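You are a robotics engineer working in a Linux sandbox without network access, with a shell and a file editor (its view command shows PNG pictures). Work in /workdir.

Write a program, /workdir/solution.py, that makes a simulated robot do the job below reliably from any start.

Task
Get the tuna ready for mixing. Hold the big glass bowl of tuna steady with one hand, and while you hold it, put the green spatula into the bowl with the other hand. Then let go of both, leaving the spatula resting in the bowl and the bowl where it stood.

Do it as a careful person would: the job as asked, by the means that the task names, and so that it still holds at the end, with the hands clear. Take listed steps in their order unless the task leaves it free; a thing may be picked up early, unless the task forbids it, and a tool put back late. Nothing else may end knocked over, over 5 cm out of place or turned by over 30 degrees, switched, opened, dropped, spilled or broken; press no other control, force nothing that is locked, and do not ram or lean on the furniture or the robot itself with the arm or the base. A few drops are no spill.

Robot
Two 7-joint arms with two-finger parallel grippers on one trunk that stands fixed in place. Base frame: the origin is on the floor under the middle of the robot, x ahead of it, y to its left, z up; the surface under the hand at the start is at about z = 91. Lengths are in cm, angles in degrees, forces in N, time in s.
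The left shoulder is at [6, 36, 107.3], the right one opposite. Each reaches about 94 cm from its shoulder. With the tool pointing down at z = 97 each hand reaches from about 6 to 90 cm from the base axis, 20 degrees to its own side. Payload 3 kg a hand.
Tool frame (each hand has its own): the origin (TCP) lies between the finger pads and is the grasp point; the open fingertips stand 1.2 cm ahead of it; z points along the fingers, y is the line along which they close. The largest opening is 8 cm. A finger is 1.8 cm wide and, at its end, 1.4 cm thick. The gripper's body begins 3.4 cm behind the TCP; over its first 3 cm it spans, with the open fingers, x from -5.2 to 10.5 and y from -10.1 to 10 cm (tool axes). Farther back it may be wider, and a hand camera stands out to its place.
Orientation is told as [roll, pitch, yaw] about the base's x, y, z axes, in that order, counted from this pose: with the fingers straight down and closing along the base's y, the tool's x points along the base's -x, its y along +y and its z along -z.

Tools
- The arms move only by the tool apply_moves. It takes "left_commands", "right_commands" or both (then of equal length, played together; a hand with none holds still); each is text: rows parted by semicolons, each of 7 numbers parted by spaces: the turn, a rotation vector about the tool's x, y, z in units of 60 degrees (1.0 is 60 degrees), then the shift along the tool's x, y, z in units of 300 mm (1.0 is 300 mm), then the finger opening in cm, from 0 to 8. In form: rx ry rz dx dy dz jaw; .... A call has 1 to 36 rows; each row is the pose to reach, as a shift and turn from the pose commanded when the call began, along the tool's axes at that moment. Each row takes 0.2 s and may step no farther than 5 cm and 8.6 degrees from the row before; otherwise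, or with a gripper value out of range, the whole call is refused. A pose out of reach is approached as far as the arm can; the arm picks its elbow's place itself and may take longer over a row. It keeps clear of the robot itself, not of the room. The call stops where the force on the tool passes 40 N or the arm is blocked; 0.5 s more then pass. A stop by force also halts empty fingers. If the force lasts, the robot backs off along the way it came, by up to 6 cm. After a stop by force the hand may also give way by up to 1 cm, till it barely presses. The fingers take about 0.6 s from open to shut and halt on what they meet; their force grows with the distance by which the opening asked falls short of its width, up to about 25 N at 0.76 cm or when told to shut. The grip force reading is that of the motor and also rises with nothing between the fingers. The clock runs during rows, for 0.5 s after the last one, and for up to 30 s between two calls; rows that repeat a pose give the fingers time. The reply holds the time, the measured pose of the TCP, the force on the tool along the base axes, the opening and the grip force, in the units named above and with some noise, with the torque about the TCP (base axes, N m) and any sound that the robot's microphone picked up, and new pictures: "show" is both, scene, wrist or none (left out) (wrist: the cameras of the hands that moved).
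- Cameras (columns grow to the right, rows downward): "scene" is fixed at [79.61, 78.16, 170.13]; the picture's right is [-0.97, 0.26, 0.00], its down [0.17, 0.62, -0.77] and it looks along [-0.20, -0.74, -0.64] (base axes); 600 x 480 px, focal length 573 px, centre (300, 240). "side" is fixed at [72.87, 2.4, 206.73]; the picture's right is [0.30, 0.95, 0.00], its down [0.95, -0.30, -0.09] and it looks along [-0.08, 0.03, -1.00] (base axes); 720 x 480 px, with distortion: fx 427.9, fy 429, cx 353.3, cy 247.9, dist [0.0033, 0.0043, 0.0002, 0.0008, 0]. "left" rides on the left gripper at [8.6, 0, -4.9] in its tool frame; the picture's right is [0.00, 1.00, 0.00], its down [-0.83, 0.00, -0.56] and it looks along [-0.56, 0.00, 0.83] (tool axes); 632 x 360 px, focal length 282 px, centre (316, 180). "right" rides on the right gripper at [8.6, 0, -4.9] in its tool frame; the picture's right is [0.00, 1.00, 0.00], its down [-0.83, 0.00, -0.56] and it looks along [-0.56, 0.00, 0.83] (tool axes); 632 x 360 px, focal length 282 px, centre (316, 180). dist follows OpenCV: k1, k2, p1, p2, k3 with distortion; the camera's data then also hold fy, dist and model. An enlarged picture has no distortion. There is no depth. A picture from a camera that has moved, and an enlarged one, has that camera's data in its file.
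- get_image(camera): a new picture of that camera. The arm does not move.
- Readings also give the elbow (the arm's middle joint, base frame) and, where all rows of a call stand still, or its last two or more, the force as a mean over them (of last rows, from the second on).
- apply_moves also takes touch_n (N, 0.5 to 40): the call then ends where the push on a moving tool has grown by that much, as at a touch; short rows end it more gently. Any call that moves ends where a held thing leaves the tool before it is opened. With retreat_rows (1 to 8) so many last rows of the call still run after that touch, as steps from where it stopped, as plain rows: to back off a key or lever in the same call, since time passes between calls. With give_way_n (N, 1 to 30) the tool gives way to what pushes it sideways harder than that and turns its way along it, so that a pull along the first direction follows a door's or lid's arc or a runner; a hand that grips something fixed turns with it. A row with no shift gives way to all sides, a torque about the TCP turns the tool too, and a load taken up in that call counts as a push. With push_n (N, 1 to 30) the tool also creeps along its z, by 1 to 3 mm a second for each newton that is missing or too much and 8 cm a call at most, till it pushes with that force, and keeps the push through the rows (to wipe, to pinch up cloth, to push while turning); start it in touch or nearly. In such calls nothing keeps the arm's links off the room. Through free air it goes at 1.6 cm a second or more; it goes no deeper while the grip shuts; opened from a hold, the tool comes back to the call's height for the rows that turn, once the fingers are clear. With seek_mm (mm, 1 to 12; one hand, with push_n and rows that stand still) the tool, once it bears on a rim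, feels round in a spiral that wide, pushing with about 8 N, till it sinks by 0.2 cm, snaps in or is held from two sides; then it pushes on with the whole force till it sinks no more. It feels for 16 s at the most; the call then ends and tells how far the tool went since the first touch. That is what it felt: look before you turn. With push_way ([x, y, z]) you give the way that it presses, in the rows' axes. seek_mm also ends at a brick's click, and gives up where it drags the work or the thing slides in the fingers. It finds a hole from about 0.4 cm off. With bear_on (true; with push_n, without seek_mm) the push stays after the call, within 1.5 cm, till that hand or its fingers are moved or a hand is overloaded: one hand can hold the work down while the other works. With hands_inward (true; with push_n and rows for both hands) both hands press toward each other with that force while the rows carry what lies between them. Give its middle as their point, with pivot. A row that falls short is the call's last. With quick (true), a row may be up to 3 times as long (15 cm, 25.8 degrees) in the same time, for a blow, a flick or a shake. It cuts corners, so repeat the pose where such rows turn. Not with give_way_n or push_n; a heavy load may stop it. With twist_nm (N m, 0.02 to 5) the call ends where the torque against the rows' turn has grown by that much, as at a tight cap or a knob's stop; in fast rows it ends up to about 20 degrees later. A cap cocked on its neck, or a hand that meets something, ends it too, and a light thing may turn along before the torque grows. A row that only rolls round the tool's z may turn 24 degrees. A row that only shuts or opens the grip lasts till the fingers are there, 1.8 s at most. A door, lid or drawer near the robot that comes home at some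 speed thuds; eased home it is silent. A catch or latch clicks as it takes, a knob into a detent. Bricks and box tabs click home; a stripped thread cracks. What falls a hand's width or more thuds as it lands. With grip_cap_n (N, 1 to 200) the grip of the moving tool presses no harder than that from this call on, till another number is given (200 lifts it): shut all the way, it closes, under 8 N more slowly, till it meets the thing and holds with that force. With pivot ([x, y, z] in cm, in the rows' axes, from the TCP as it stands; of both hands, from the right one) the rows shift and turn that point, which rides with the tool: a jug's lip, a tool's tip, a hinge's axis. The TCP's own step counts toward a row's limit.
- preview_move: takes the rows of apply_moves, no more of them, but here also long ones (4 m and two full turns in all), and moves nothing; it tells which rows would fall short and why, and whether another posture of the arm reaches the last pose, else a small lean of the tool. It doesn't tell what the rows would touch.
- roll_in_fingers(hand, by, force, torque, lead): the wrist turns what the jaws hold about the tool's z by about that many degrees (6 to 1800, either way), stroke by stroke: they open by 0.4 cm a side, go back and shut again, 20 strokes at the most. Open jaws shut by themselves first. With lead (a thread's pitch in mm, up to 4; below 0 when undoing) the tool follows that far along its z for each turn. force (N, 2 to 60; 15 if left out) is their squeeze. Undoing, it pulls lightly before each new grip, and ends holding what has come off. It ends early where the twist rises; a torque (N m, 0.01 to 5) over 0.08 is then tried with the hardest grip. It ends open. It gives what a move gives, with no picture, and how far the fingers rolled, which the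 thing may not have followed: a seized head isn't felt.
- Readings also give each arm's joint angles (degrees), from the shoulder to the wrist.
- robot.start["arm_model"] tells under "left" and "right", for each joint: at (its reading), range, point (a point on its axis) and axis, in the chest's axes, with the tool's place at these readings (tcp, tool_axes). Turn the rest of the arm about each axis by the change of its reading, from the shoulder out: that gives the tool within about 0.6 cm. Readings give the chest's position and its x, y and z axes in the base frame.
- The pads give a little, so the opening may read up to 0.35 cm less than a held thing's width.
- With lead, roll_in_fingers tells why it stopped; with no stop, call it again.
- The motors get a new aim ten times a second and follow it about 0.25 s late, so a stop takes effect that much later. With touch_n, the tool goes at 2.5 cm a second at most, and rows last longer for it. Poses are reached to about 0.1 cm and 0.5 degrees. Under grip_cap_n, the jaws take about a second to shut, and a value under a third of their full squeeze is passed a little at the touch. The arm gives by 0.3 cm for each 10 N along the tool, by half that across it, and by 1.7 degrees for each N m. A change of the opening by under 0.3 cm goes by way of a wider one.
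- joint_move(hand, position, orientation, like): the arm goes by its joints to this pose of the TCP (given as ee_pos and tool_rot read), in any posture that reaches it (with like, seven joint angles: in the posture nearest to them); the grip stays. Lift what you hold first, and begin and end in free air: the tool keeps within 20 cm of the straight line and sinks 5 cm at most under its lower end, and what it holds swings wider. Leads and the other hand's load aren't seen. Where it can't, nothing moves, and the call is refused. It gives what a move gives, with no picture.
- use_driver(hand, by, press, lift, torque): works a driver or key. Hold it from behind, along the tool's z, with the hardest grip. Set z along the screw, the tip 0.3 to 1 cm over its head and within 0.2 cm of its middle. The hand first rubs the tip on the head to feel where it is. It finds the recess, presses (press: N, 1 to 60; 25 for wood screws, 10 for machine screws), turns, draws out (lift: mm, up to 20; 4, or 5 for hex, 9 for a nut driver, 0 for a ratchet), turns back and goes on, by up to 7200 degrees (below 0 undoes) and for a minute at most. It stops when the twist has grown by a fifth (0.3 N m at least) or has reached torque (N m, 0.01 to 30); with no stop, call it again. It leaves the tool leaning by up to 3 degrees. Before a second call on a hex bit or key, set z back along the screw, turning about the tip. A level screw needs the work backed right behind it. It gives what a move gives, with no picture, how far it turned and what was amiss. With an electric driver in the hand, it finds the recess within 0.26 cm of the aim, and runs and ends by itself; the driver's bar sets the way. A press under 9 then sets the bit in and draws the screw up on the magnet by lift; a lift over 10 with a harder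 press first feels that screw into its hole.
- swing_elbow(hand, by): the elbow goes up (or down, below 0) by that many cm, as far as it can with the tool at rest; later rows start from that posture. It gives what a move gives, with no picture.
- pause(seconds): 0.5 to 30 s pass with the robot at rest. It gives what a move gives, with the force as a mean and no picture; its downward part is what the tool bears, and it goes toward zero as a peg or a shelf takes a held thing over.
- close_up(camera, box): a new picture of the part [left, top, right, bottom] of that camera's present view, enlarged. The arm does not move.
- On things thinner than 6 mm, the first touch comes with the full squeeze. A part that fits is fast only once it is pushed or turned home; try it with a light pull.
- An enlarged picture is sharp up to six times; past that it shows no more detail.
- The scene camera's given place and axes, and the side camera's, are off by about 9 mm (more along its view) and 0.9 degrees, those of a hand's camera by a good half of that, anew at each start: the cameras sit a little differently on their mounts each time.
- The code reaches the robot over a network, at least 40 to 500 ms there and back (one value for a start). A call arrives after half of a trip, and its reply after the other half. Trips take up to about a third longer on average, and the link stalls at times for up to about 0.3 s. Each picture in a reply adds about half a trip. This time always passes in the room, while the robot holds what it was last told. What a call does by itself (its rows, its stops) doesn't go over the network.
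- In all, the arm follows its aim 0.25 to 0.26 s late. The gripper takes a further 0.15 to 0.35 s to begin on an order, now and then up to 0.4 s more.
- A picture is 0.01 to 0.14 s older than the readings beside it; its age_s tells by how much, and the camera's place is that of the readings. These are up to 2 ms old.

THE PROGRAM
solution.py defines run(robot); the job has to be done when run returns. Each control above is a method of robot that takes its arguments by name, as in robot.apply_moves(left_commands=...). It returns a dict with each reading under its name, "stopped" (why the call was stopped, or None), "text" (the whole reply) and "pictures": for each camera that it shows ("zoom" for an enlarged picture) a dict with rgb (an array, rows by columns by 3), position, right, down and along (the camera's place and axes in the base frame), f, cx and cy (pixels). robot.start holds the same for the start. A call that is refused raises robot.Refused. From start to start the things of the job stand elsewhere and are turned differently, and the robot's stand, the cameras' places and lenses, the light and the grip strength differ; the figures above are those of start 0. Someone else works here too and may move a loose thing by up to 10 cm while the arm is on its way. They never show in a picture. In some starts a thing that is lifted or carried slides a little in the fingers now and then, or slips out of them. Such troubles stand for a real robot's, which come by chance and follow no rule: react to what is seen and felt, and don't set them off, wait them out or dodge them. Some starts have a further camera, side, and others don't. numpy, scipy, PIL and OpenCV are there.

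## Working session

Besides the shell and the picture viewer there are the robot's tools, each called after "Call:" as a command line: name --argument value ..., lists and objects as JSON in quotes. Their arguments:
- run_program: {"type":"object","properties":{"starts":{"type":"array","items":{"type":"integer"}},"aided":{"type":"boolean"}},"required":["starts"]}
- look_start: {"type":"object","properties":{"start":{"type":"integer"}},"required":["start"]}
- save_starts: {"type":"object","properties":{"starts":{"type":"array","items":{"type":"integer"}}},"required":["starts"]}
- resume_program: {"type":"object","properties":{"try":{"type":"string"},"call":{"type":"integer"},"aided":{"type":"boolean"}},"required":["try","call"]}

Start 0 reads:
time: 0.0
left_ee_pos: [47.49, 25.89, 133.57]
left_tool_rot: [0.0, 0.0, 0.0]
left_ft_force: [-0.6, 0.0, 0.1]
left_torque: [0.0, 0.03, 0.0]
left_gripper_width: 7.99
left_grip_force: 0.0
left_joint angles: [5.7, -19.4, 6.0, 99.9, 2.0, 99.4, 11.7]
left_elbow: [3.29, 35.52, 139.44]
right_ee_pos: [55.41, -22.0, 124.6]
right_tool_rot: [0.0, 0.0, 0.0]
right_ft_force: [0.5, -0.4, 0.2]
right_torque: [0.01, -0.01, 0.02]
right_gripper_width: 8.0
right_grip_force: 0.1
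right_joint angles: [9.7, -8.2, 5.6, 102.1, 0.8, 86.0, 15.2]
right_elbow: [9.39, -34.55, 139.65]
chest position: [-0.01, 0.01, 107.29]
chest axes: [[1.0, -0.0002, 0.0], [0.0002, 1.0, 0.0], [0.0, 0.0, 1.0]]
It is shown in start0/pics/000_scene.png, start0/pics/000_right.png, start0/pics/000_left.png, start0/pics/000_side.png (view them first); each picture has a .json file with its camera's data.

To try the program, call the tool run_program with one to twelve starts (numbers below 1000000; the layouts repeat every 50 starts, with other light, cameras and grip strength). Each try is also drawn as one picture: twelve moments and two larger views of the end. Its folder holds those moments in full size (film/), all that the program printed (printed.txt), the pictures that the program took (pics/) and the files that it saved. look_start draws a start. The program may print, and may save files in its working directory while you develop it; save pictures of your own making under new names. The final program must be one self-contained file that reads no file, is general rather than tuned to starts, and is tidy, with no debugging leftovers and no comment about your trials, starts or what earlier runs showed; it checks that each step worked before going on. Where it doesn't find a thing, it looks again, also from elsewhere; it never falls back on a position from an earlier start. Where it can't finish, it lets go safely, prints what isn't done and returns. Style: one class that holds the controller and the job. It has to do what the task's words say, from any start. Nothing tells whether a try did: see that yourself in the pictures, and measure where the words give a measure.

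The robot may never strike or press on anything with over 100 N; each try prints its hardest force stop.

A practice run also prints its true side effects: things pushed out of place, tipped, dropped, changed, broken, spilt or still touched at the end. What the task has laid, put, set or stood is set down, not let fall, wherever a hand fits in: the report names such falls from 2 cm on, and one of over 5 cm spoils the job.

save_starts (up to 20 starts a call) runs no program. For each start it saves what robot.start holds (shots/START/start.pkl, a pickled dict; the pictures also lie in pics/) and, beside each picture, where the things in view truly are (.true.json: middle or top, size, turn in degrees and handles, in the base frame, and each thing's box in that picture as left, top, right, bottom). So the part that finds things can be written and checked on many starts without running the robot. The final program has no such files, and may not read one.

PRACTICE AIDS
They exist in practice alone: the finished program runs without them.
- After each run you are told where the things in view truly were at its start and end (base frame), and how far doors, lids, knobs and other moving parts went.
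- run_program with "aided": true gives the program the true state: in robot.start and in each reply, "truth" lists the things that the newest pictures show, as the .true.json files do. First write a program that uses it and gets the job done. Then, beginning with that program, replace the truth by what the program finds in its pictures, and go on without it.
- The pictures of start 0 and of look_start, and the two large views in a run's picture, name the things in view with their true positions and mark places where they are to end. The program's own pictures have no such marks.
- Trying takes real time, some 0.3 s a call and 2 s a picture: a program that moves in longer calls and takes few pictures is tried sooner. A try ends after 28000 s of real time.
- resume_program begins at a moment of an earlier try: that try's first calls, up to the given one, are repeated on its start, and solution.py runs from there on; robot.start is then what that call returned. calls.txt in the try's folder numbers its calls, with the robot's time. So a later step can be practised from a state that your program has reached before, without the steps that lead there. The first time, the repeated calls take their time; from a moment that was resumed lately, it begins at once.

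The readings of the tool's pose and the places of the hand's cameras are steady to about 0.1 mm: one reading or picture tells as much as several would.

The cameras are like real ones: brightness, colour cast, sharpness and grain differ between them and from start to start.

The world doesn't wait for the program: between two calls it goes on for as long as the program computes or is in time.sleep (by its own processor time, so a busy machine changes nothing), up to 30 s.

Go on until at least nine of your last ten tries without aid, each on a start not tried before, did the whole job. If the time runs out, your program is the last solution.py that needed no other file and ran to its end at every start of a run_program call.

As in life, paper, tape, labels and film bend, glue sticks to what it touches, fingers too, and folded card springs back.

```bash
cd /workdir; ls -laR . | head -50; cat start0/pics/*.json; nproc; free -g; python3 -V; pip list 2>/dev/null
```

```text
.:
total 16
drwxr-xr-x  4 agent agent 4096 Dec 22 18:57 .
drwxr-xr-x 22 root  root  4096 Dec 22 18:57 ..
drwxr-xr-x  2 agent agent 4096 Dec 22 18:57 pics
drwxr-xr-x  3 agent agent 4096 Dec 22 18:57 start0

./pics:
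total 8
drwxr-xr-x 2 agent agent 4096 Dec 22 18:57 .
drwxr-xr-x 4 agent agent 4096 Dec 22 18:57 ..

./start0:
total 12
drwxr-xr-x 3 agent agent 4096 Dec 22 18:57 .
drwxr-xr-x 4 agent agent 4096 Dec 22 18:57 ..
drwxr-xr-x 2 agent agent 4096 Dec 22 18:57 pics

./start0/pics:
total 2256
drwxr-xr-x 2 agent agent   4096 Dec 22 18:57 .
drwxr-xr-x 3 agent agent   4096 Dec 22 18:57 ..
-rw-r--r-- 1 agent agent    195 Jan  1  1970 000_left.json
-rw-r--r-- 1 agent agent 517158 Jan  1  1970 000_left.png
-rw-r--r-- 1 agent agent    196 Jan  1  1970 000_right.json
-rw-r--r-- 1 agent agent 514630 Jan  1  1970 000_right.png
-rw-r--r-- 1 agent agent    196 Jan  1  1970 000_scene.json
-rw-r--r-- 1 agent agent 567206 Jan  1  1970 000_scene.png
-rw-r--r-- 1 agent agent    268 Jan  1  1970 000_side.json
-rw-r--r-- 1 agent agent 679791 Jan  1  1970 000_side.png
{"position": [38.93, 25.92, 138.38], "right": [0.0012, 1.0, -0.0013], "down": [0.8269, -0.0004, 0.5624], "along": [0.5624, -0.0017, -0.8269], "f": 281.8, "cx": 316.0, "cy": 180.0, "age_s": 0.136}{"position": [46.67, -21.94, 129.46], "right": [0.0014, 1.0, -0.0012], "down": [0.8269, -0.0006, 0.5624], "along": [0.5624, -0.0018, -0.8269], "f": 281.8, "cx": 316.0, "cy": 180.0, "age_s": 0.114}{"position": [79.61, 78.16, 170.13], "right": [-0.9665, 0.2566, 0.0], "down": [0.1651, 0.6221, -0.7654], "along": [-0.1964, -0.7397, -0.6436], "f": 573.4, "cx": 300.0, "cy": 240.0, "age_s": 0.142}{"position": [72.87, 2.4, 206.73], "right": [0.3013, 0.9535, 0.0], "down": [0.95, -0.3002, -0.0865], "along": [-0.0824, 0.0261, -0.9963], "f": 427.9, "cx": 353.3, "cy": 247.9, "fy": 429.0, "dist": [0.0033, 0.0043, 0.0002, 0.0008, 0], "model": "radial", "age_s": 0.117}2
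               total        used        free      shared  buff/cache   available
Mem:               3           0           3           0           0           3
Swap:              0           0           0
Python 3.13.15
```

View /workdir/start0/pics/000_scene.png

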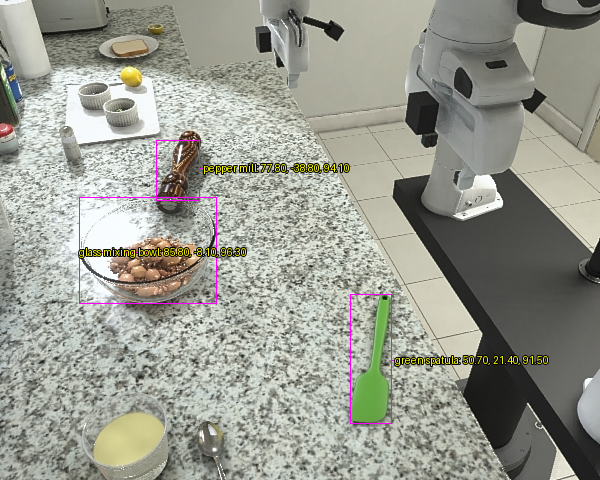

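View /workdir/start0/pics/000_right.png

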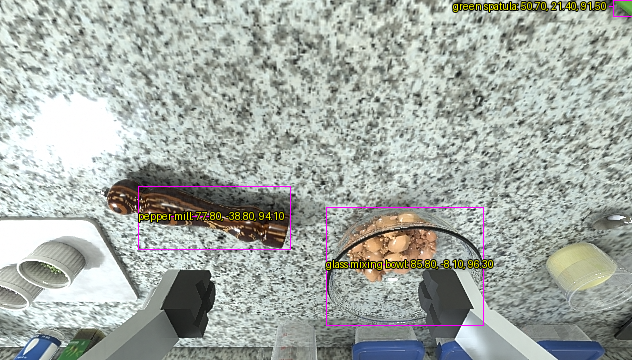

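View /workdir/start0/pics/000_left.png

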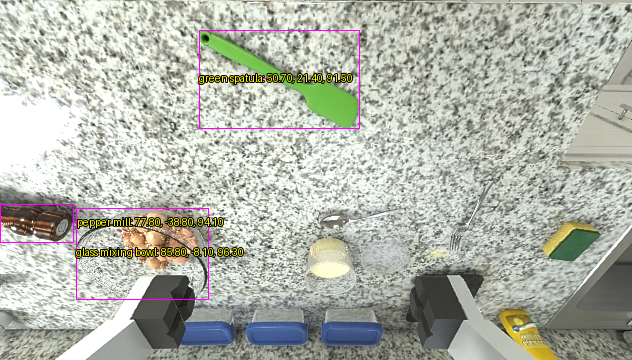

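View /workdir/start0/pics/000_side.png

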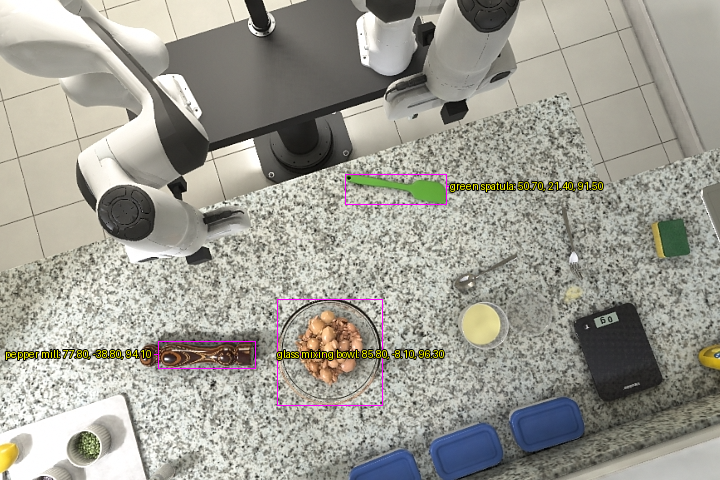

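Call:
save_starts --starts '[0,1,2,3,4,5,6,7,8,9,10,11,12,13,14,15,16,17,18,19]'

```text
shots/0: start.pkl, pics/000_scene.true.json, pics/000_right.true.json, pics/000_left.true.json, pics/000_side.true.json
shots/1: start.pkl, pics/000_scene.true.json, pics/000_right.true.json, pics/000_left.true.json, pics/000_side.true.json
shots/2: start.pkl, pics/000_scene.true.json, pics/000_right.true.json, pics/000_left.true.json, pics/000_side.true.json
shots/3: start.pkl, pics/000_scene.true.json, pics/000_right.true.json, pics/000_left.true.json, pics/000_side.true.json
shots/4: start.pkl, pics/000_scene.true.json, pics/000_right.true.json, pics/000_left.true.json, pics/000_side.true.json
shots/5: start.pkl, pics/000_scene.true.json, pics/000_right.true.json, pics/000_left.true.json, pics/000_side.true.json
shots/6: start.pkl, pics/000_scene.true.json, pics/000_right.true.json, pics/000_left.true.json, pics/000_side.true.json
shots/7: start.pkl, pics/000_scene.true.json, pics/000_right.true.json, pics/000_left.true.json, pics/000_side.true.json
shots/8: start.pkl, pics/000_scene.true.json, pics/000_right.true.json, pics/000_left.true.json, pics/000_side.true.json
shots/9: start.pkl, pics/000_scene.true.json, pics/000_right.true.json, pics/000_left.true.json, pics/000_side.true.json
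shots/10: start.pkl, pics/000_scene.true.json, pics/000_right.true.json, pics/000_left.true.json, pics/000_side.true.json
shots/11: start.pkl, pics/000_scene.true.json, pics/000_right.true.json, pics/000_left.true.json, pics/000_side.true.json
shots/12: start.pkl, pics/000_scene.true.json, pics/000_right.true.json, pics/000_left.true.json, pics/000_side.true.json
shots/13: start.pkl, pics/000_scene.true.json, pics/000_right.true.json, pics/000_left.true.json, pics/000_side.true.json
shots/14: start.pkl, pics/000_scene.true.json, pics/000_right.true.json, pics/000_left.true.json, pics/000_side.true.json
shots/15: start.pkl, pics/000_scene.true.json, pics/000_right.true.json, pics/000_left.true.json, pics/000_side.true.json
shots/16: start.pkl, pics/000_scene.true.json, pics/000_right.true.json, pics/000_left.true.json, pics/000_side.true.json
shots/17: start.pkl, pics/000_scene.true.json, pics/000_right.true.json, pics/000_left.true.json, pics/000_side.true.json
shots/18: start.pkl, pics/000_scene.true.json, pics/000_right.true.json, pics/000_left.true.json, pics/000_side.true.json
shots/19: start.pkl, pics/000_scene.true.json, pics/000_right.true.json, pics/000_left.true.json, pics/000_side.true.json
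```

```bash
cd /workdir; ls shots/0 shots/0/pics; cat shots/0/pics/000_scene.true.json; echo; cat shots/0/pics/000_side.true.json; echo; python3 -c "
import pickle
d=pickle.load(open('shots/0/start.pkl','rb'))
for k,v in d.items():
    if k=='pictures':
        for c,p in v.items(): print(c,{a:(b if a!='rgb' else (b.shape,b.dtype)) for a,b in p.items()})
    else: print(k,repr(v))
"; python3 -c "import cv2,scipy,numpy,PIL;print(cv2.__version__,scipy.__version__,numpy.__version__,PIL.__version__)"; python3 -c "import matplotlib" ; python3 -c "import mujoco"; python3 -c "import sklearn"
```

```text
shots/0:
pics
start.pkl

shots/0/pics:
000_left.json
000_left.png
000_left.true.json
000_right.json
000_right.png
000_right.true.json
000_scene.json
000_scene.png
000_scene.true.json
000_side.json
000_side.png
000_side.true.json
{"time_s": 0.0, "things": [{"name": "glass mixing bowl", "centre": [85.8, -8.1, 96.3], "size": [24.9, 24.9, 10.6], "yaw": -58.0, "tilt": 0, "foot_top_z": [91.0, 101.6], "box": [79, 197, 216, 303]}, {"name": "green spatula", "centre": [50.7, 21.4, 91.5], "size": [27.9, 5.6, 1.1], "yaw": 63.0, "tilt": 0, "foot_top_z": [90.8, 92.1], "box": [350, 294, 391, 423]}, {"name": "pepper mill", "centre": [77.8, -38.8, 94.1], "size": [6.3, 6.3, 23.5], "yaw": -17.0, "tilt": 90, "foot_top_z": [90.5, 97.7], "box": [156, 140, 199, 200]}]}
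{"time_s": 0.0, "things": [{"name": "glass mixing bowl", "centre": [85.8, -8.1, 96.3], "size": [24.9, 24.9, 10.6], "yaw": -58.0, "tilt": 0, "foot_top_z": [91.0, 101.6], "box": [277, 299, 382, 405]}, {"name": "green spatula", "centre": [50.7, 21.4, 91.5], "size": [27.9, 5.6, 1.1], "yaw": 63.0, "tilt": 0, "foot_top_z": [90.8, 92.1], "box": [345, 174, 446, 204]}, {"name": "pepper mill", "centre": [77.8, -38.8, 94.1], "size": [6.3, 6.3, 23.5], "yaw": -17.0, "tilt": 90, "foot_top_z": [90.5, 97.7], "box": [158, 341, 255, 368]}]}
stopped None
text 'time: 0.0\nleft_ee_pos: [47.49, 25.89, 133.57]\nleft_tool_rot: [0.0, 0.0, 0.0]\nleft_ft_force: [-0.6, 0.0, 0.1]\nleft_torque: [0.0, 0.03, 0.0]\nleft_gripper_width: 7.99\nleft_grip_force: 0.0\nleft_joint angles: [5.7, -19.4, 6.0, 99.9, 2.0, 99.4, 11.7]\nleft_elbow: [3.29, 35.52, 139.44]\nright_ee_pos: [55.41, -22.0, 124.6]\nright_tool_rot: [0.0, 0.0, 0.0]\nright_ft_force: [0.5, -0.4, 0.2]\nright_torque: [0.01, -0.01, 0.02]\nright_gripper_width: 8.0\nright_grip_force: 0.1\nright_joint angles: [9.7, -8.2, 5.6, 102.1, 0.8, 86.0, 15.2]\nright_elbow: [9.39, -34.55, 139.65]\nchest position: [-0.01, 0.01, 107.29]\nchest axes: [[1.0, -0.0002, 0.0], [0.0002, 1.0, 0.0], [0.0, 0.0, 1.0]]'
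time 0.0
left_ee_pos [47.49, 25.89, 133.57]
left_tool_rot [0.0, 0.0, 0.0]
left_ft_force [-0.6, 0.0, 0.1]
left_torque [0.0, 0.03, 0.0]
left_gripper_width 7.99
left_grip_force 0.0
left_joint angles [5.7, -19.4, 6.0, 99.9, 2.0, 99.4, 11.7]
left_elbow [3.29, 35.52, 139.44]
right_ee_pos [55.41, -22.0, 124.6]
right_tool_rot [0.0, 0.0, 0.0]
right_ft_force [0.5, -0.4, 0.2]
right_torque [0.01, -0.01, 0.02]
right_gripper_width 8.0
right_grip_force 0.1
right_joint angles [9.7, -8.2, 5.6, 102.1, 0.8, 86.0, 15.2]
right_elbow [9.39, -34.55, 139.65]
chest position [-0.01, 0.01, 107.29]
chest axes [[1.0, -0.0002, 0.0], [0.0002, 1.0, 0.0], [0.0, 0.0, 1.0]]
scene {'position': array([ 79.61,  78.16, 170.13]), 'right': array([-0.9665,  0.2566,  0.    ]), 'down': array([ 0.1651,  0.6221, -0.7654]), 'along': array([-0.1964, -0.7397, -0.6436]), 'f': 573.4, 'cx': 300.0, 'cy': 240.0, 'age_s': 0.142, 'rgb': ((480, 600, 3), dtype('uint8'))}
right {'position': array([ 46.67, -21.94, 129.46]), 'right': array([ 0.0014,  1.    , -0.0012]), 'down': array([ 8.269e-01, -6.000e-04,  5.624e-01]), 'along': array([ 0.5624, -0.0018, -0.8269]), 'f': 281.8, 'cx': 316.0, 'cy': 180.0, 'age_s': 0.114, 'rgb': ((360, 632, 3), dtype('uint8'))}
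left {'position': array([ 38.93,  25.92, 138.38]), 'right': array([ 0.0012,  1.    , -0.0013]), 'down': array([ 8.269e-01, -4.000e-04,  5.624e-01]), 'along': array([ 0.5624, -0.0017, -0.8269]), 'f': 281.8, 'cx': 316.0, 'cy': 180.0, 'age_s': 0.136, 'rgb': ((360, 632, 3), dtype('uint8'))}
side {'position': array([ 72.87,   2.4 , 206.73]), 'right': array([0.3013, 0.9535, 0.    ]), 'down': array([ 0.95  , -0.3002, -0.0865]), 'along': array([-0.0824,  0.0261, -0.9963]), 'f': 427.9, 'cx': 353.3, 'cy': 247.9, 'fy': 429.0, 'dist': array([0.0033, 0.0043, 0.0002, 0.0008, 0.    ]), 'model': 'radial', 'age_s': 0.117, 'rgb': ((480, 720, 3), dtype('uint8'))}
arm_model {'left': {'at': [5.71, -19.4, 6.03, 99.87, 2.03, 99.42, 11.72], 'range': [[-164.0, 164.0], [-99.0, 99.0], [-164.0, 164.0], [6.0, 174.0], [-164.0, 164.0], [-33.0, 179.0], [-209.0, 119.0]], 'point': [[6.0, 36.0, 0.0], [6.0, 36.0, 0.0], [-4.44, 37.04, 29.81], [3.17, 35.41, 32.53], [38.88, 27.7, 46.95], [38.88, 27.7, 46.95], [47.5, 25.91, 36.25]], 'axis': [[0.0, 0.0, -1.0], [0.0995, 0.995, 0.0], [0.3305, -0.033, -0.9432], [0.1976, 0.9797, 0.0349], [-0.9659, 0.2006, -0.1637], [0.2034, 0.9791, 0.0], [0.0, 0.0, 1.0]], 'slides': [False, False, False, False, False, False, False], 'tcp': [47.5, 25.91, 26.25], 'tool_axes': [[-1.0, 0.0002, 0.0], [0.0002, 1.0, 0.0], [0.0, 0.0, -1.0]]}, 'right': {'at': [9.68, -8.19, 5.62, 102.12, 0.8, 86.02, 15.2], 'range': [[-164.0, 164.0], [-99.0, 99.0], [-164.0, 164.0], [6.0, 174.0], [-164.0, 164.0], [-33.0, 179.0], [-209.0, 119.0]], 'point': [[6.0, -36.0, 0.0], [6.0, -36.0, 0.0], [1.56, -36.76, 31.28], [9.44, -34.59, 32.45], [46.93, -24.3, 38.01], [46.93, -24.3, 38.01], [55.42, -21.99, 27.31]], 'axis': [[0.0, 0.0, 1.0], [-0.1681, 0.9858, 0.0], [-0.1404, -0.0239, 0.9898], [-0.2629, 0.9647, -0.014],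 [0.9627, 0.2614, -0.0694], [-0.262, 0.9651, 0.0], [0.0001, 0.0, -1.0]], 'slides': [False, False, False, False, False, False, False], 'tcp': [55.43, -21.99, 17.31], 'tool_axes': [[-1.0, 0.0002, -0.0001], [0.0002, 1.0, 0.0], [0.0001, 0.0, -1.0]]}}
4.12.0 1.16.1 2.3.5 12.3.0Traceback (most recent call last):
  File "<string>", line 1, in <module>
    import matplotlib
ModuleNotFoundError: No module named 'matplotlib'
Traceback (most recent call last):
  File "<string>", line 1, in <module>
    import sklearn
ModuleNotFoundError: No module named 'sklearn'
```

```bash
cd /workdir; mkdir -p dev view; cat > dev/common.py <<'E'
import pickle, json, glob, os, numpy as np, cv2
def load(s):
    d=pickle.load(open(f'/workdir/shots/{s}/start.pkl','rb'))
    T={}
    for f in glob.glob(f'/workdir/shots/{s}/pics/*.true.json'):
        for t in json.load(open(f))['things']: T[t['name']]=t
    return d,T
def starts(): return sorted(int(x) for x in os.listdir('/workdir/shots'))
def sheet(ims,cols,name,scale=1):
    h=max(i.shape[0] for i in ims); w=max(i.shape[1] for i in ims)
    rows=(len(ims)+cols-1)//cols
    o=np.zeros((rows*h,cols*w,3),np.uint8)
    for k,i in enumerate(ims):
        o[k//cols*h:k//cols*h+i.shape[0],k%cols*w:k%cols*w+i.shape[1]]=i
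    if scale!=1: o=cv2.resize(o,None,fx=scale,fy=scale,interpolation=cv2.INTER_AREA)
    cv2.imwrite(name,o[:,:,::-1])
E
cd dev; python3 -c "
from common import *
ims=[]
for s in starts():
    d,T=load(s)
    print(s,list(d['pictures']),d['left_ee_pos'],d['right_ee_pos'],d['chest position'],d['pictures']['scene']['position'])
    for n,t in T.items(): print('    ',n,t['centre'],t['size'],t['yaw'],t['tilt'],t['foot_top_z'])
    im=d['pictures']['scene']['rgb'].copy(); cv2.putText(im,str(s),(10,40),0,1.4,(255,0,0),3); ims.append(im)
sheet(ims[:12],4,'../view/a.png',0.8);sheet(ims[12:],4,'../view/b.png',0.8)
"
```

```text
0 ['scene', 'right', 'left', 'side'] [47.49, 25.89, 133.57] [55.41, -22.0, 124.6] [-0.01, 0.01, 107.29] [ 79.61  78.16 170.13]
     glass mixing bowl [85.8, -8.1, 96.3] [24.9, 24.9, 10.6] -58.0 0 [91.0, 101.6]
     green spatula [50.7, 21.4, 91.5] [27.9, 5.6, 1.1] 63.0 0 [90.8, 92.1]
     pepper mill [77.8, -38.8, 94.1] [6.3, 6.3, 23.5] -17.0 90 [90.5, 97.7]
1 ['scene', 'right', 'left', 'side'] [56.67, 23.56, 129.93] [52.37, -30.64, 133.01] [-0.01, -0.02, 107.28] [ 95.38 -77.87 162.08]
     glass mixing bowl [90.1, -14.8, 96.3] [24.9, 24.9, 10.6] 97.0 0 [91.0, 101.6]
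     green spatula [40.2, 7.1, 91.5] [27.9, 5.6, 1.1] 109.0 0 [90.8, 92.1]
     mayonnaise spoon [75.0, 32.0, 91.9] [18.9, 3.9, 1.8] -82.0 0 [91.0, 92.8]
2 ['scene', 'right', 'left', 'side'] [54.03, 35.63, 127.12] [55.19, -12.22, 125.8] [-0.0, -0.01, 107.3] [107.45  47.15 172.7 ]
     glass mixing bowl [74.3, 3.4, 96.3] [24.9, 24.9, 10.6] 11.0 0 [91.0, 101.6]
     green spatula [38.2, 19.9, 91.5] [27.9, 5.6, 1.1] 101.0 0 [90.8, 92.1]
     mayonnaise spoon [70.0, 42.0, 91.9] [18.9, 3.9, 1.8] -82.0 0 [91.0, 92.8]
     pepper mill [67.8, -33.8, 94.1] [6.3, 6.3, 23.5] -17.0 90 [90.5, 97.7]
     tub of fresh mayonnaise [82.0, 35.0, 95.1] [11.4, 11.4, 8.2] -90.0 0 [91.0, 99.2]
3 ['scene', 'right', 'left', 'side'] [62.91, 30.07, 126.84] [45.68, -16.34, 130.78] [0.01, 0.0, 107.31] [106.56 -53.08 157.83]
     glass mixing bowl [80.4, -3.8, 96.3] [24.9, 24.9, 10.6] -11.0 0 [91.0, 101.6]
     green spatula [47.1, 34.6, 91.5] [27.9, 5.6, 1.1] -42.0 0 [90.8, 92.1]
     mayonnaise spoon [75.0, 42.0, 91.9] [18.9, 3.9, 1.8] -82.0 0 [91.0, 92.8]
     tub of fresh mayonnaise [87.0, 35.0, 95.1] [11.4, 11.4, 8.2] -90.0 0 [91.0, 99.2]
4 ['scene', 'right', 'left', 'side'] [54.08, 22.23, 130.71] [45.47, -16.89, 132.69] [-0.02, -0.0, 107.3] [ 82.59 -56.81 160.22]
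     glass mixing bowl [63.7, -8.1, 96.3] [24.9, 24.9, 10.6] 85.0 0 [91.0, 101.6]
     green spatula [43.0, 25.4, 91.5] [27.9, 5.6, 1.1] -166.0 0 [90.8, 92.1]
     mayonnaise spoon [70.0, 37.0, 91.9] [18.9, 3.9, 1.8] -82.0 0 [91.0, 92.8]
5 ['scene', 'right', 'left', 'side'] [51.18, 25.36, 123.52] [47.12, -23.31, 133.48] [-0.01, -0.02, 107.29] [101.79 -54.32 164.2 ]
     glass mixing bowl [78.7, -2.8, 96.3] [24.9, 24.9, 10.6] -157.0 0 [91.0, 101.6]
     green spatula [47.8, 3.5, 91.5] [27.9, 5.6, 1.1] 67.0 0 [90.8, 92.1]
     mayonnaise spoon [75.0, 42.0, 91.9] [18.9, 3.9, 1.8] -82.0 0 [91.0, 92.8]
6 ['scene', 'right', 'left', 'side'] [53.18, 22.15, 132.08] [52.07, -22.05, 122.83] [0.01, 0.0, 107.3] [103.94  25.92 184.77]
     glass mixing bowl [80.3, -4.8, 96.3] [24.9, 24.9, 10.6] -76.0 0 [91.0, 101.6]
     green spatula [37.1, 2.1, 91.5] [27.9, 5.6, 1.1] -78.0 0 [90.8, 92.1]
     pepper mill [67.8, -33.8, 94.1] [6.3, 6.3, 23.5] -17.0 90 [90.5, 97.7]Traceback (most recent call last):
  File "<string>", line 7, in <module>
    for n,t in T.items(): print('    ',n,t['centre'],t['size'],t['yaw'],t['tilt'],t['foot_top_z'])
                                                     ~^^^^^^^^
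KeyError: 'size'
```

View /workdir/view/a.png

```text
The path /workdir/view/a.png does not exist. Please provide a valid path.
```

```bash
cd /workdir/dev; cat ../shots/6/pics/000_scene.true.json; echo; python3 -c "
from common import *
ims=[]
for s in starts():
    d,T=load(s)
    if s>5: print(s,list(d['pictures']),d['left_ee_pos'],d['right_ee_pos'],d['chest position'],d['pictures']['scene']['position'])
    for n,t in T.items():
        if s>5: print('    ',[v for k,v in t.items() if k!='box'])
    im=d['pictures']['scene']['rgb'].copy(); cv2.putText(im,str(s),(10,40),0,1.4,(255,0,0),3); ims.append(im)
sheet(ims[:12],4,'../view/a.png',0.8);sheet(ims[12:],4,'../view/b.png',0.8)
"
```

```text
{"time_s": 0.0, "things": [{"name": "glass mixing bowl", "centre": [80.3, -4.8, 96.3], "size": [24.9, 24.9, 10.6], "yaw": -76.0, "tilt": 0, "foot_top_z": [91.0, 101.6], "box": [141, 320, 326, 480]}, {"name": "green spatula", "centre": [37.1, 2.1, 91.5], "size": [27.9, 5.6, 1.1], "yaw": -78.0, "tilt": 0, "foot_top_z": [90.8, 92.1], "box": [358, 225, 511, 293]}, {"name": "pepper mill", "centre": [67.8, -33.8, 94.1], "size": [6.3, 6.3, 23.5], "yaw": -17.0, "tilt": 90, "foot_top_z": [90.5, 97.7], "box": [116, 212, 208, 327]}, {"name": "head of the pepper mill", "centre": [63.6, -47.4, 94.1], "handles": [[63.6, -47.5, 94.1]], "moves": "turns", "axis": [0.29, 0.96, 0.0], "pivot": [63.6, -47.4, 94.1], "now": 0.0, "shut_open": [0.0, 360.0], "box": [104, 197, 137, 229]}, {"name": "grind nut of the pepper mill", "centre": [62.6, -50.6, 94.1], "handles": [[62.6, -50.7, 94.1]], "moves": "turns", "axis": [0.29, 0.96, 0.0], "pivot": [62.7, -50.3, 94.1], "now": 135.0, "shut_open": [0.0, 270.0]}]}
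6 ['scene', 'right', 'left', 'side'] [53.18, 22.15, 132.08] [52.07, -22.05, 122.83] [0.01, 0.0, 107.3] [103.94  25.92 184.77]
     ['glass mixing bowl', [80.3, -4.8, 96.3], [24.9, 24.9, 10.6], -76.0, 0, [91.0, 101.6]]
     ['green spatula', [37.1, 2.1, 91.5], [27.9, 5.6, 1.1], -78.0, 0, [90.8, 92.1]]
     ['pepper mill', [67.8, -33.8, 94.1], [6.3, 6.3, 23.5], -17.0, 90, [90.5, 97.7]]
     ['head of the pepper mill', [63.6, -47.4, 94.1], [[63.6, -47.5, 94.1]], 'turns', [0.29, 0.96, 0.0], [63.6, -47.4, 94.1], 0.0, [0.0, 360.0]]
     ['grind nut of the pepper mill', [62.6, -50.6, 94.1], [[62.6, -50.7, 94.1]], 'turns', [0.29, 0.96, 0.0], [62.7, -50.3, 94.1], 135.0, [0.0, 270.0]]
7 ['scene', 'right', 'left', 'side'] [50.83, 14.45, 132.72] [51.44, -33.7, 125.12] [-0.01, 0.0, 107.3] [ 66.78 -73.29 163.03]
     ['glass mixing bowl', [84.8, -7.7, 96.3], [24.9, 24.9, 10.6], 94.0, 0, [91.0, 101.6]]
     ['green spatula', [55.9, -11.8, 91.5], [27.9, 5.6, 1.1], -157.0, 0, [90.8, 92.1]]
     ['pepper mill', [72.8, -43.8, 94.1], [6.3, 6.3, 23.5], -17.0, 90, [90.5, 97.7]]
     ['head of the pepper mill', [68.6, -57.4, 94.1], [[68.6, -57.5, 94.1]], 'turns', [0.29, 0.96, 0.0], [68.6, -57.4, 94.1], 0.0, [0.0, 360.0]]
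     ['grind nut of the pepper mill', [67.6, -60.6, 94.1], [[67.6, -60.7, 94.1]], 'turns', [0.29, 0.96, 0.0], [67.7, -60.3, 94.1], 135.0, [0.0, 270.0]]
8 ['scene', 'right', 'left', 'side'] [41.12, 34.42, 127.48] [46.98, -12.14, 124.74] [0.02, 0.01, 107.29] [102.2   59.84 183.81]
     ['glass mixing bowl', [81.6, 3.7, 96.3], [24.9, 24.9, 10.6], -103.0, 0, [91.0, 101.6]]
     ['green spatula', [58.8, 38.9, 91.5], [27.9, 5.6, 1.1], 126.0, 0, [90.8, 92.1]]
9 ['scene', 'right', 'left', 'side'] [56.69, 20.56, 127.74] [53.92, -31.66, 130.88] [-0.0, 0.0, 107.31] [  82.8  -113.7   174.55]
     ['glass mixing bowl', [86.3, -7.6, 96.3], [24.9, 24.9, 10.6], 124.0, 0, [91.0, 101.6]]
     ['green spatula', [45.0, 0.0, 91.5], [27.9, 5.6, 1.1], 80.0, 0, [90.8, 92.1]]
     ['pepper mill', [72.8, -38.8, 94.1], [6.3, 6.3, 23.5], -17.0, 90, [90.5, 97.7]]
     ['mayonnaise spoon', [75.0, 37.0, 91.9], [18.9, 3.9, 1.8], -82.0, 0, [91.0, 92.8], [[74.6, 39.6, 91.8]]]
     ['head of the pepper mill', [68.6, -52.4, 94.1], [[68.6, -52.5, 94.1]], 'turns', [0.29, 0.96, 0.0], [68.6, -52.4, 94.1], 0.0, [0.0, 360.0]]
10 ['scene', 'right', 'left', 'side'] [50.72, 14.9, 132.43] [57.21, -30.33, 132.51] [0.0, 0.0, 107.29] [113.55  38.02 155.84]
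     ['glass mixing bowl', [76.5, -7.0, 96.3], [24.9, 24.9, 10.6], 75.0, 0, [91.0, 101.6]]
     ['green spatula', [35.3, -3.2, 91.5], [27.9, 5.6, 1.1], 96.0, 0, [90.8, 92.1]]
     ['pepper mill', [67.8, -43.8, 94.1], [6.3, 6.3, 23.5], -17.0, 90, [90.5, 97.7]]
11 ['scene', 'right', 'left', 'side'] [56.51, 30.19, 123.86] [46.96, -12.19, 131.41] [0.02, 0.01, 107.3] [ 81.94  69.17 184.39]
     ['glass mixing bowl', [82.7, 2.2, 96.3], [24.9, 24.9, 10.6], 25.0, 0, [91.0, 101.6]]
     ['green spatula', [37.9, 24.1, 91.5], [27.9, 5.6, 1.1], -58.0, 0, [90.8, 92.1]]
     ['mayonnaise spoon', [70.0, 42.0, 91.9], [18.9, 3.9, 1.8], -82.0, 0, [91.0, 92.8], [[69.6, 44.6, 91.8]]]
     ['tub of fresh mayonnaise', [82.0, 35.0, 95.1], [11.4, 11.4, 8.2], -90.0, 0, [91.0, 99.2]]
12 ['scene', 'right', 'left', 'side'] [57.57, 27.07, 129.87] [55.49, -22.04, 131.07] [-0.01, 0.0, 107.3] [112.18 -29.9  179.71]
     ['glass mixing bowl', [84.0, -0.1, 96.3], [24.9, 24.9, 10.6], -50.0, 0, [91.0, 101.6]]
     ['green spatula', [49.8, 19.7, 91.5], [27.9, 5.6, 1.1], 131.0, 0, [90.8, 92.1]]
     ['mayonnaise spoon', [75.0, 37.0, 91.9], [18.9, 3.9, 1.8], -82.0, 0, [91.0, 92.8], [[74.6, 39.6, 91.8]]]
     ['pepper mill', [72.8, -38.8, 94.1], [6.3, 6.3, 23.5], -17.0, 90, [90.5, 97.7]]
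13 ['scene', 'right', 'left', 'side'] [52.58, 22.52, 128.94] [56.19, -22.88, 122.83] [-0.01, -0.01, 107.3] [104.23  95.32 176.07]
     ['glass mixing bowl', [76.4, -4.7, 96.3], [24.9, 24.9, 10.6], -98.0, 0, [91.0, 101.6]]
     ['green spatula', [46.6, 16.1, 91.5], [27.9, 5.6, 1.1], 62.0, 0, [90.8, 92.1]]
     ['pepper mill', [77.8, -43.8, 94.1], [6.3, 6.3, 23.5], -17.0, 90, [90.5, 97.7]]
14 ['scene', 'right', 'left', 'side'] [51.53, 30.47, 127.17] [63.88, -22.35, 124.21] [0.01, -0.03, 107.31] [106.53  76.65 163.34]
     ['glass mixing bowl', [85.5, -5.9, 96.3], [24.9, 24.9, 10.6], 31.0, 0, [91.0, 101.6]]
     ['green spatula', [59.2, 35.3, 91.5], [27.9, 5.6, 1.1], -164.0, 0, [90.8, 92.1]]
     ['pepper mill', [77.8, -38.8, 94.1], [6.3, 6.3, 23.5], -17.0, 90, [90.5, 97.7]]
     ['head of the pepper mill', [73.6, -52.4, 94.1], [[73.6, -52.5, 94.1]], 'turns', [0.29, 0.96, 0.0], [73.6, -52.4, 94.1], 0.0, [0.0, 360.0]]
15 ['scene', 'right', 'left', 'side'] [53.32, 24.64, 128.77] [60.14, -21.35, 128.84] [0.0, -0.02, 107.3] [ 93.9   59.45 171.42]
     ['glass mixing bowl', [86.5, 2.3, 96.3], [24.9, 24.9, 10.6], -29.0, 0, [91.0, 101.6]]
     ['green spatula', [51.5, 12.2, 91.5], [27.9, 5.6, 1.1], -166.0, 0, [90.8, 92.1]]
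     ['pepper mill', [72.8, -38.8, 94.1], [6.3, 6.3, 23.5], -17.0, 90, [90.5, 97.7]]
     ['mayonnaise spoon', [75.0, 37.0, 91.9], [18.9, 3.9, 1.8], -82.0, 0, [91.0, 92.8], [[74.6, 39.6, 91.8]]]
16 ['scene', 'right', 'left', 'side'] [49.65, 30.57, 128.58] [46.61, -13.55, 129.68] [0.0, -0.01, 107.3] [102.81  81.33 163.32]
     ['glass mixing bowl', [80.1, -2.4, 96.3], [24.9, 24.9, 10.6], 146.0, 0, [91.0, 101.6]]
     ['green spatula', [52.6, 35.3, 91.5], [27.9, 5.6, 1.1], 134.0, 0, [90.8, 92.1]]
17 ['scene', 'right', 'left', 'side'] [47.53, 9.68, 128.89] [53.75, -39.05, 129.18] [-0.01, -0.0, 107.3] [111.84  46.78 154.55]
     ['glass mixing bowl', [89.6, -14.8, 96.3], [24.9, 24.9, 10.6], 104.0, 0, [91.0, 101.6]]
     ['green spatula', [50.6, -1.1, 91.5], [27.9, 5.6, 1.1], 24.0, 0, [90.8, 92.1]]
     ['pepper mill', [72.8, -43.8, 94.1], [6.3, 6.3, 23.5], -17.0, 90, [90.5, 97.7]]
     ['head of the pepper mill', [68.6, -57.4, 94.1], [[68.6, -57.5, 94.1]], 'turns', [0.29, 0.96, 0.0], [68.6, -57.4, 94.1], 0.0, [0.0, 360.0]]
     ['grind nut of the pepper mill', [67.6, -60.6, 94.1], [[67.6, -60.7, 94.1]], 'turns', [0.29, 0.96, 0.0], [67.7, -60.3, 94.1], 135.0, [0.0, 270.0]]
18 ['scene', 'right', 'left', 'side'] [54.9, 24.15, 129.24] [59.95, -24.5, 127.37] [0.0, 0.01, 107.3] [ 82.64  69.52 153.32]
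     ['glass mixing bowl', [79.9, 1.7, 96.3], [24.9, 24.9, 10.6], 115.0, 0, [91.0, 101.6]]
     ['green spatula', [52.2, 8.9, 91.5], [27.9, 5.6, 1.1], -116.0, 0, [90.8, 92.1]]
     ['pepper mill', [72.8, -38.8, 94.1], [6.3, 6.3, 23.5], -17.0, 90, [90.5, 97.7]]
     ['mayonnaise spoon', [75.0, 37.0, 91.9], [18.9, 3.9, 1.8], -82.0, 0, [91.0, 92.8], [[74.6, 39.6, 91.8]]]
     ['head of the pepper mill', [68.6, -52.4, 94.1], [[68.6, -52.5, 94.1]], 'turns', [0.29, 0.96, 0.0], [68.6, -52.4, 94.1], 0.0, [0.0, 360.0]]
19 ['scene', 'right', 'left', 'side'] [56.04, 29.14, 126.66] [58.64, -19.12, 128.95] [-0.01, 0.01, 107.29] [ 90.15 128.54 176.82]
     ['glass mixing bowl', [90.7, -0.9, 96.3], [24.9, 24.9, 10.6], -66.0, 0, [91.0, 101.6]]
     ['green spatula', [53.0, 36.5, 91.5], [27.9, 5.6, 1.1], 97.0, 0, [90.8, 92.1]]
     ['mayonnaise spoon', [75.0, 37.0, 91.9], [18.9, 3.9, 1.8], -82.0, 0, [91.0, 92.8], [[74.6, 39.6, 91.8]]]
     ['pepper mill', [72.8, -38.8, 94.1], [6.3, 6.3, 23.5], -17.0, 90, [90.5, 97.7]]
     ['tub of fresh mayonnaise', [87.0, 30.0, 95.1], [11.4, 11.4, 8.2], -90.0, 0, [91.0, 99.2]]
```

View /workdir/view/a.png

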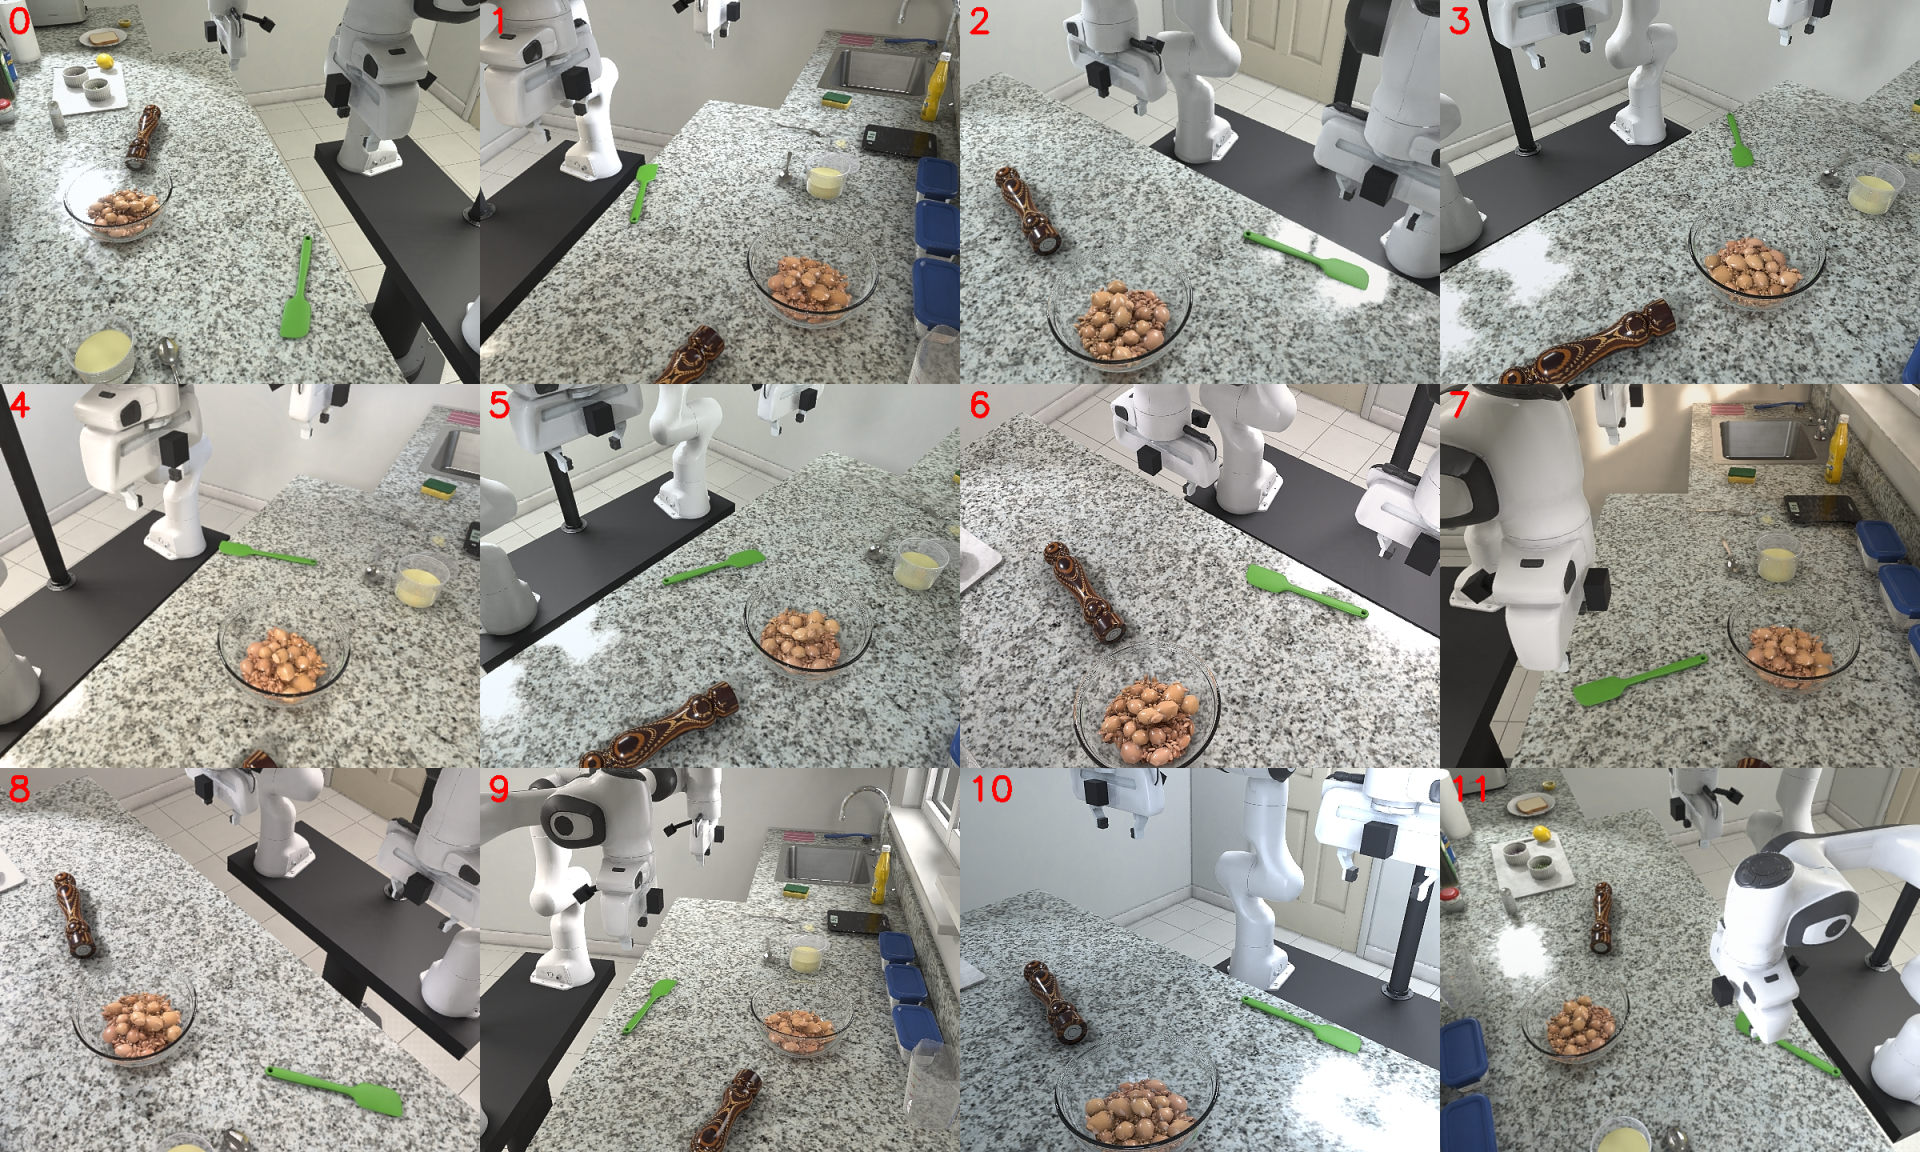

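```bash
cd /workdir/dev; python3 -c "
from common import *
for cam in ['left','right','side']:
  ims=[]
  for s in starts():
    d,T=load(s)
    im=d['pictures'][cam]['rgb'].copy(); cv2.putText(im,str(s),(10,40),0,1.4,(255,0,0),3); ims.append(im)
  sheet(ims,4,f'../view/{cam}.png',0.75 if cam!='side' else 0.65)
"
```

```text
(no output)
```

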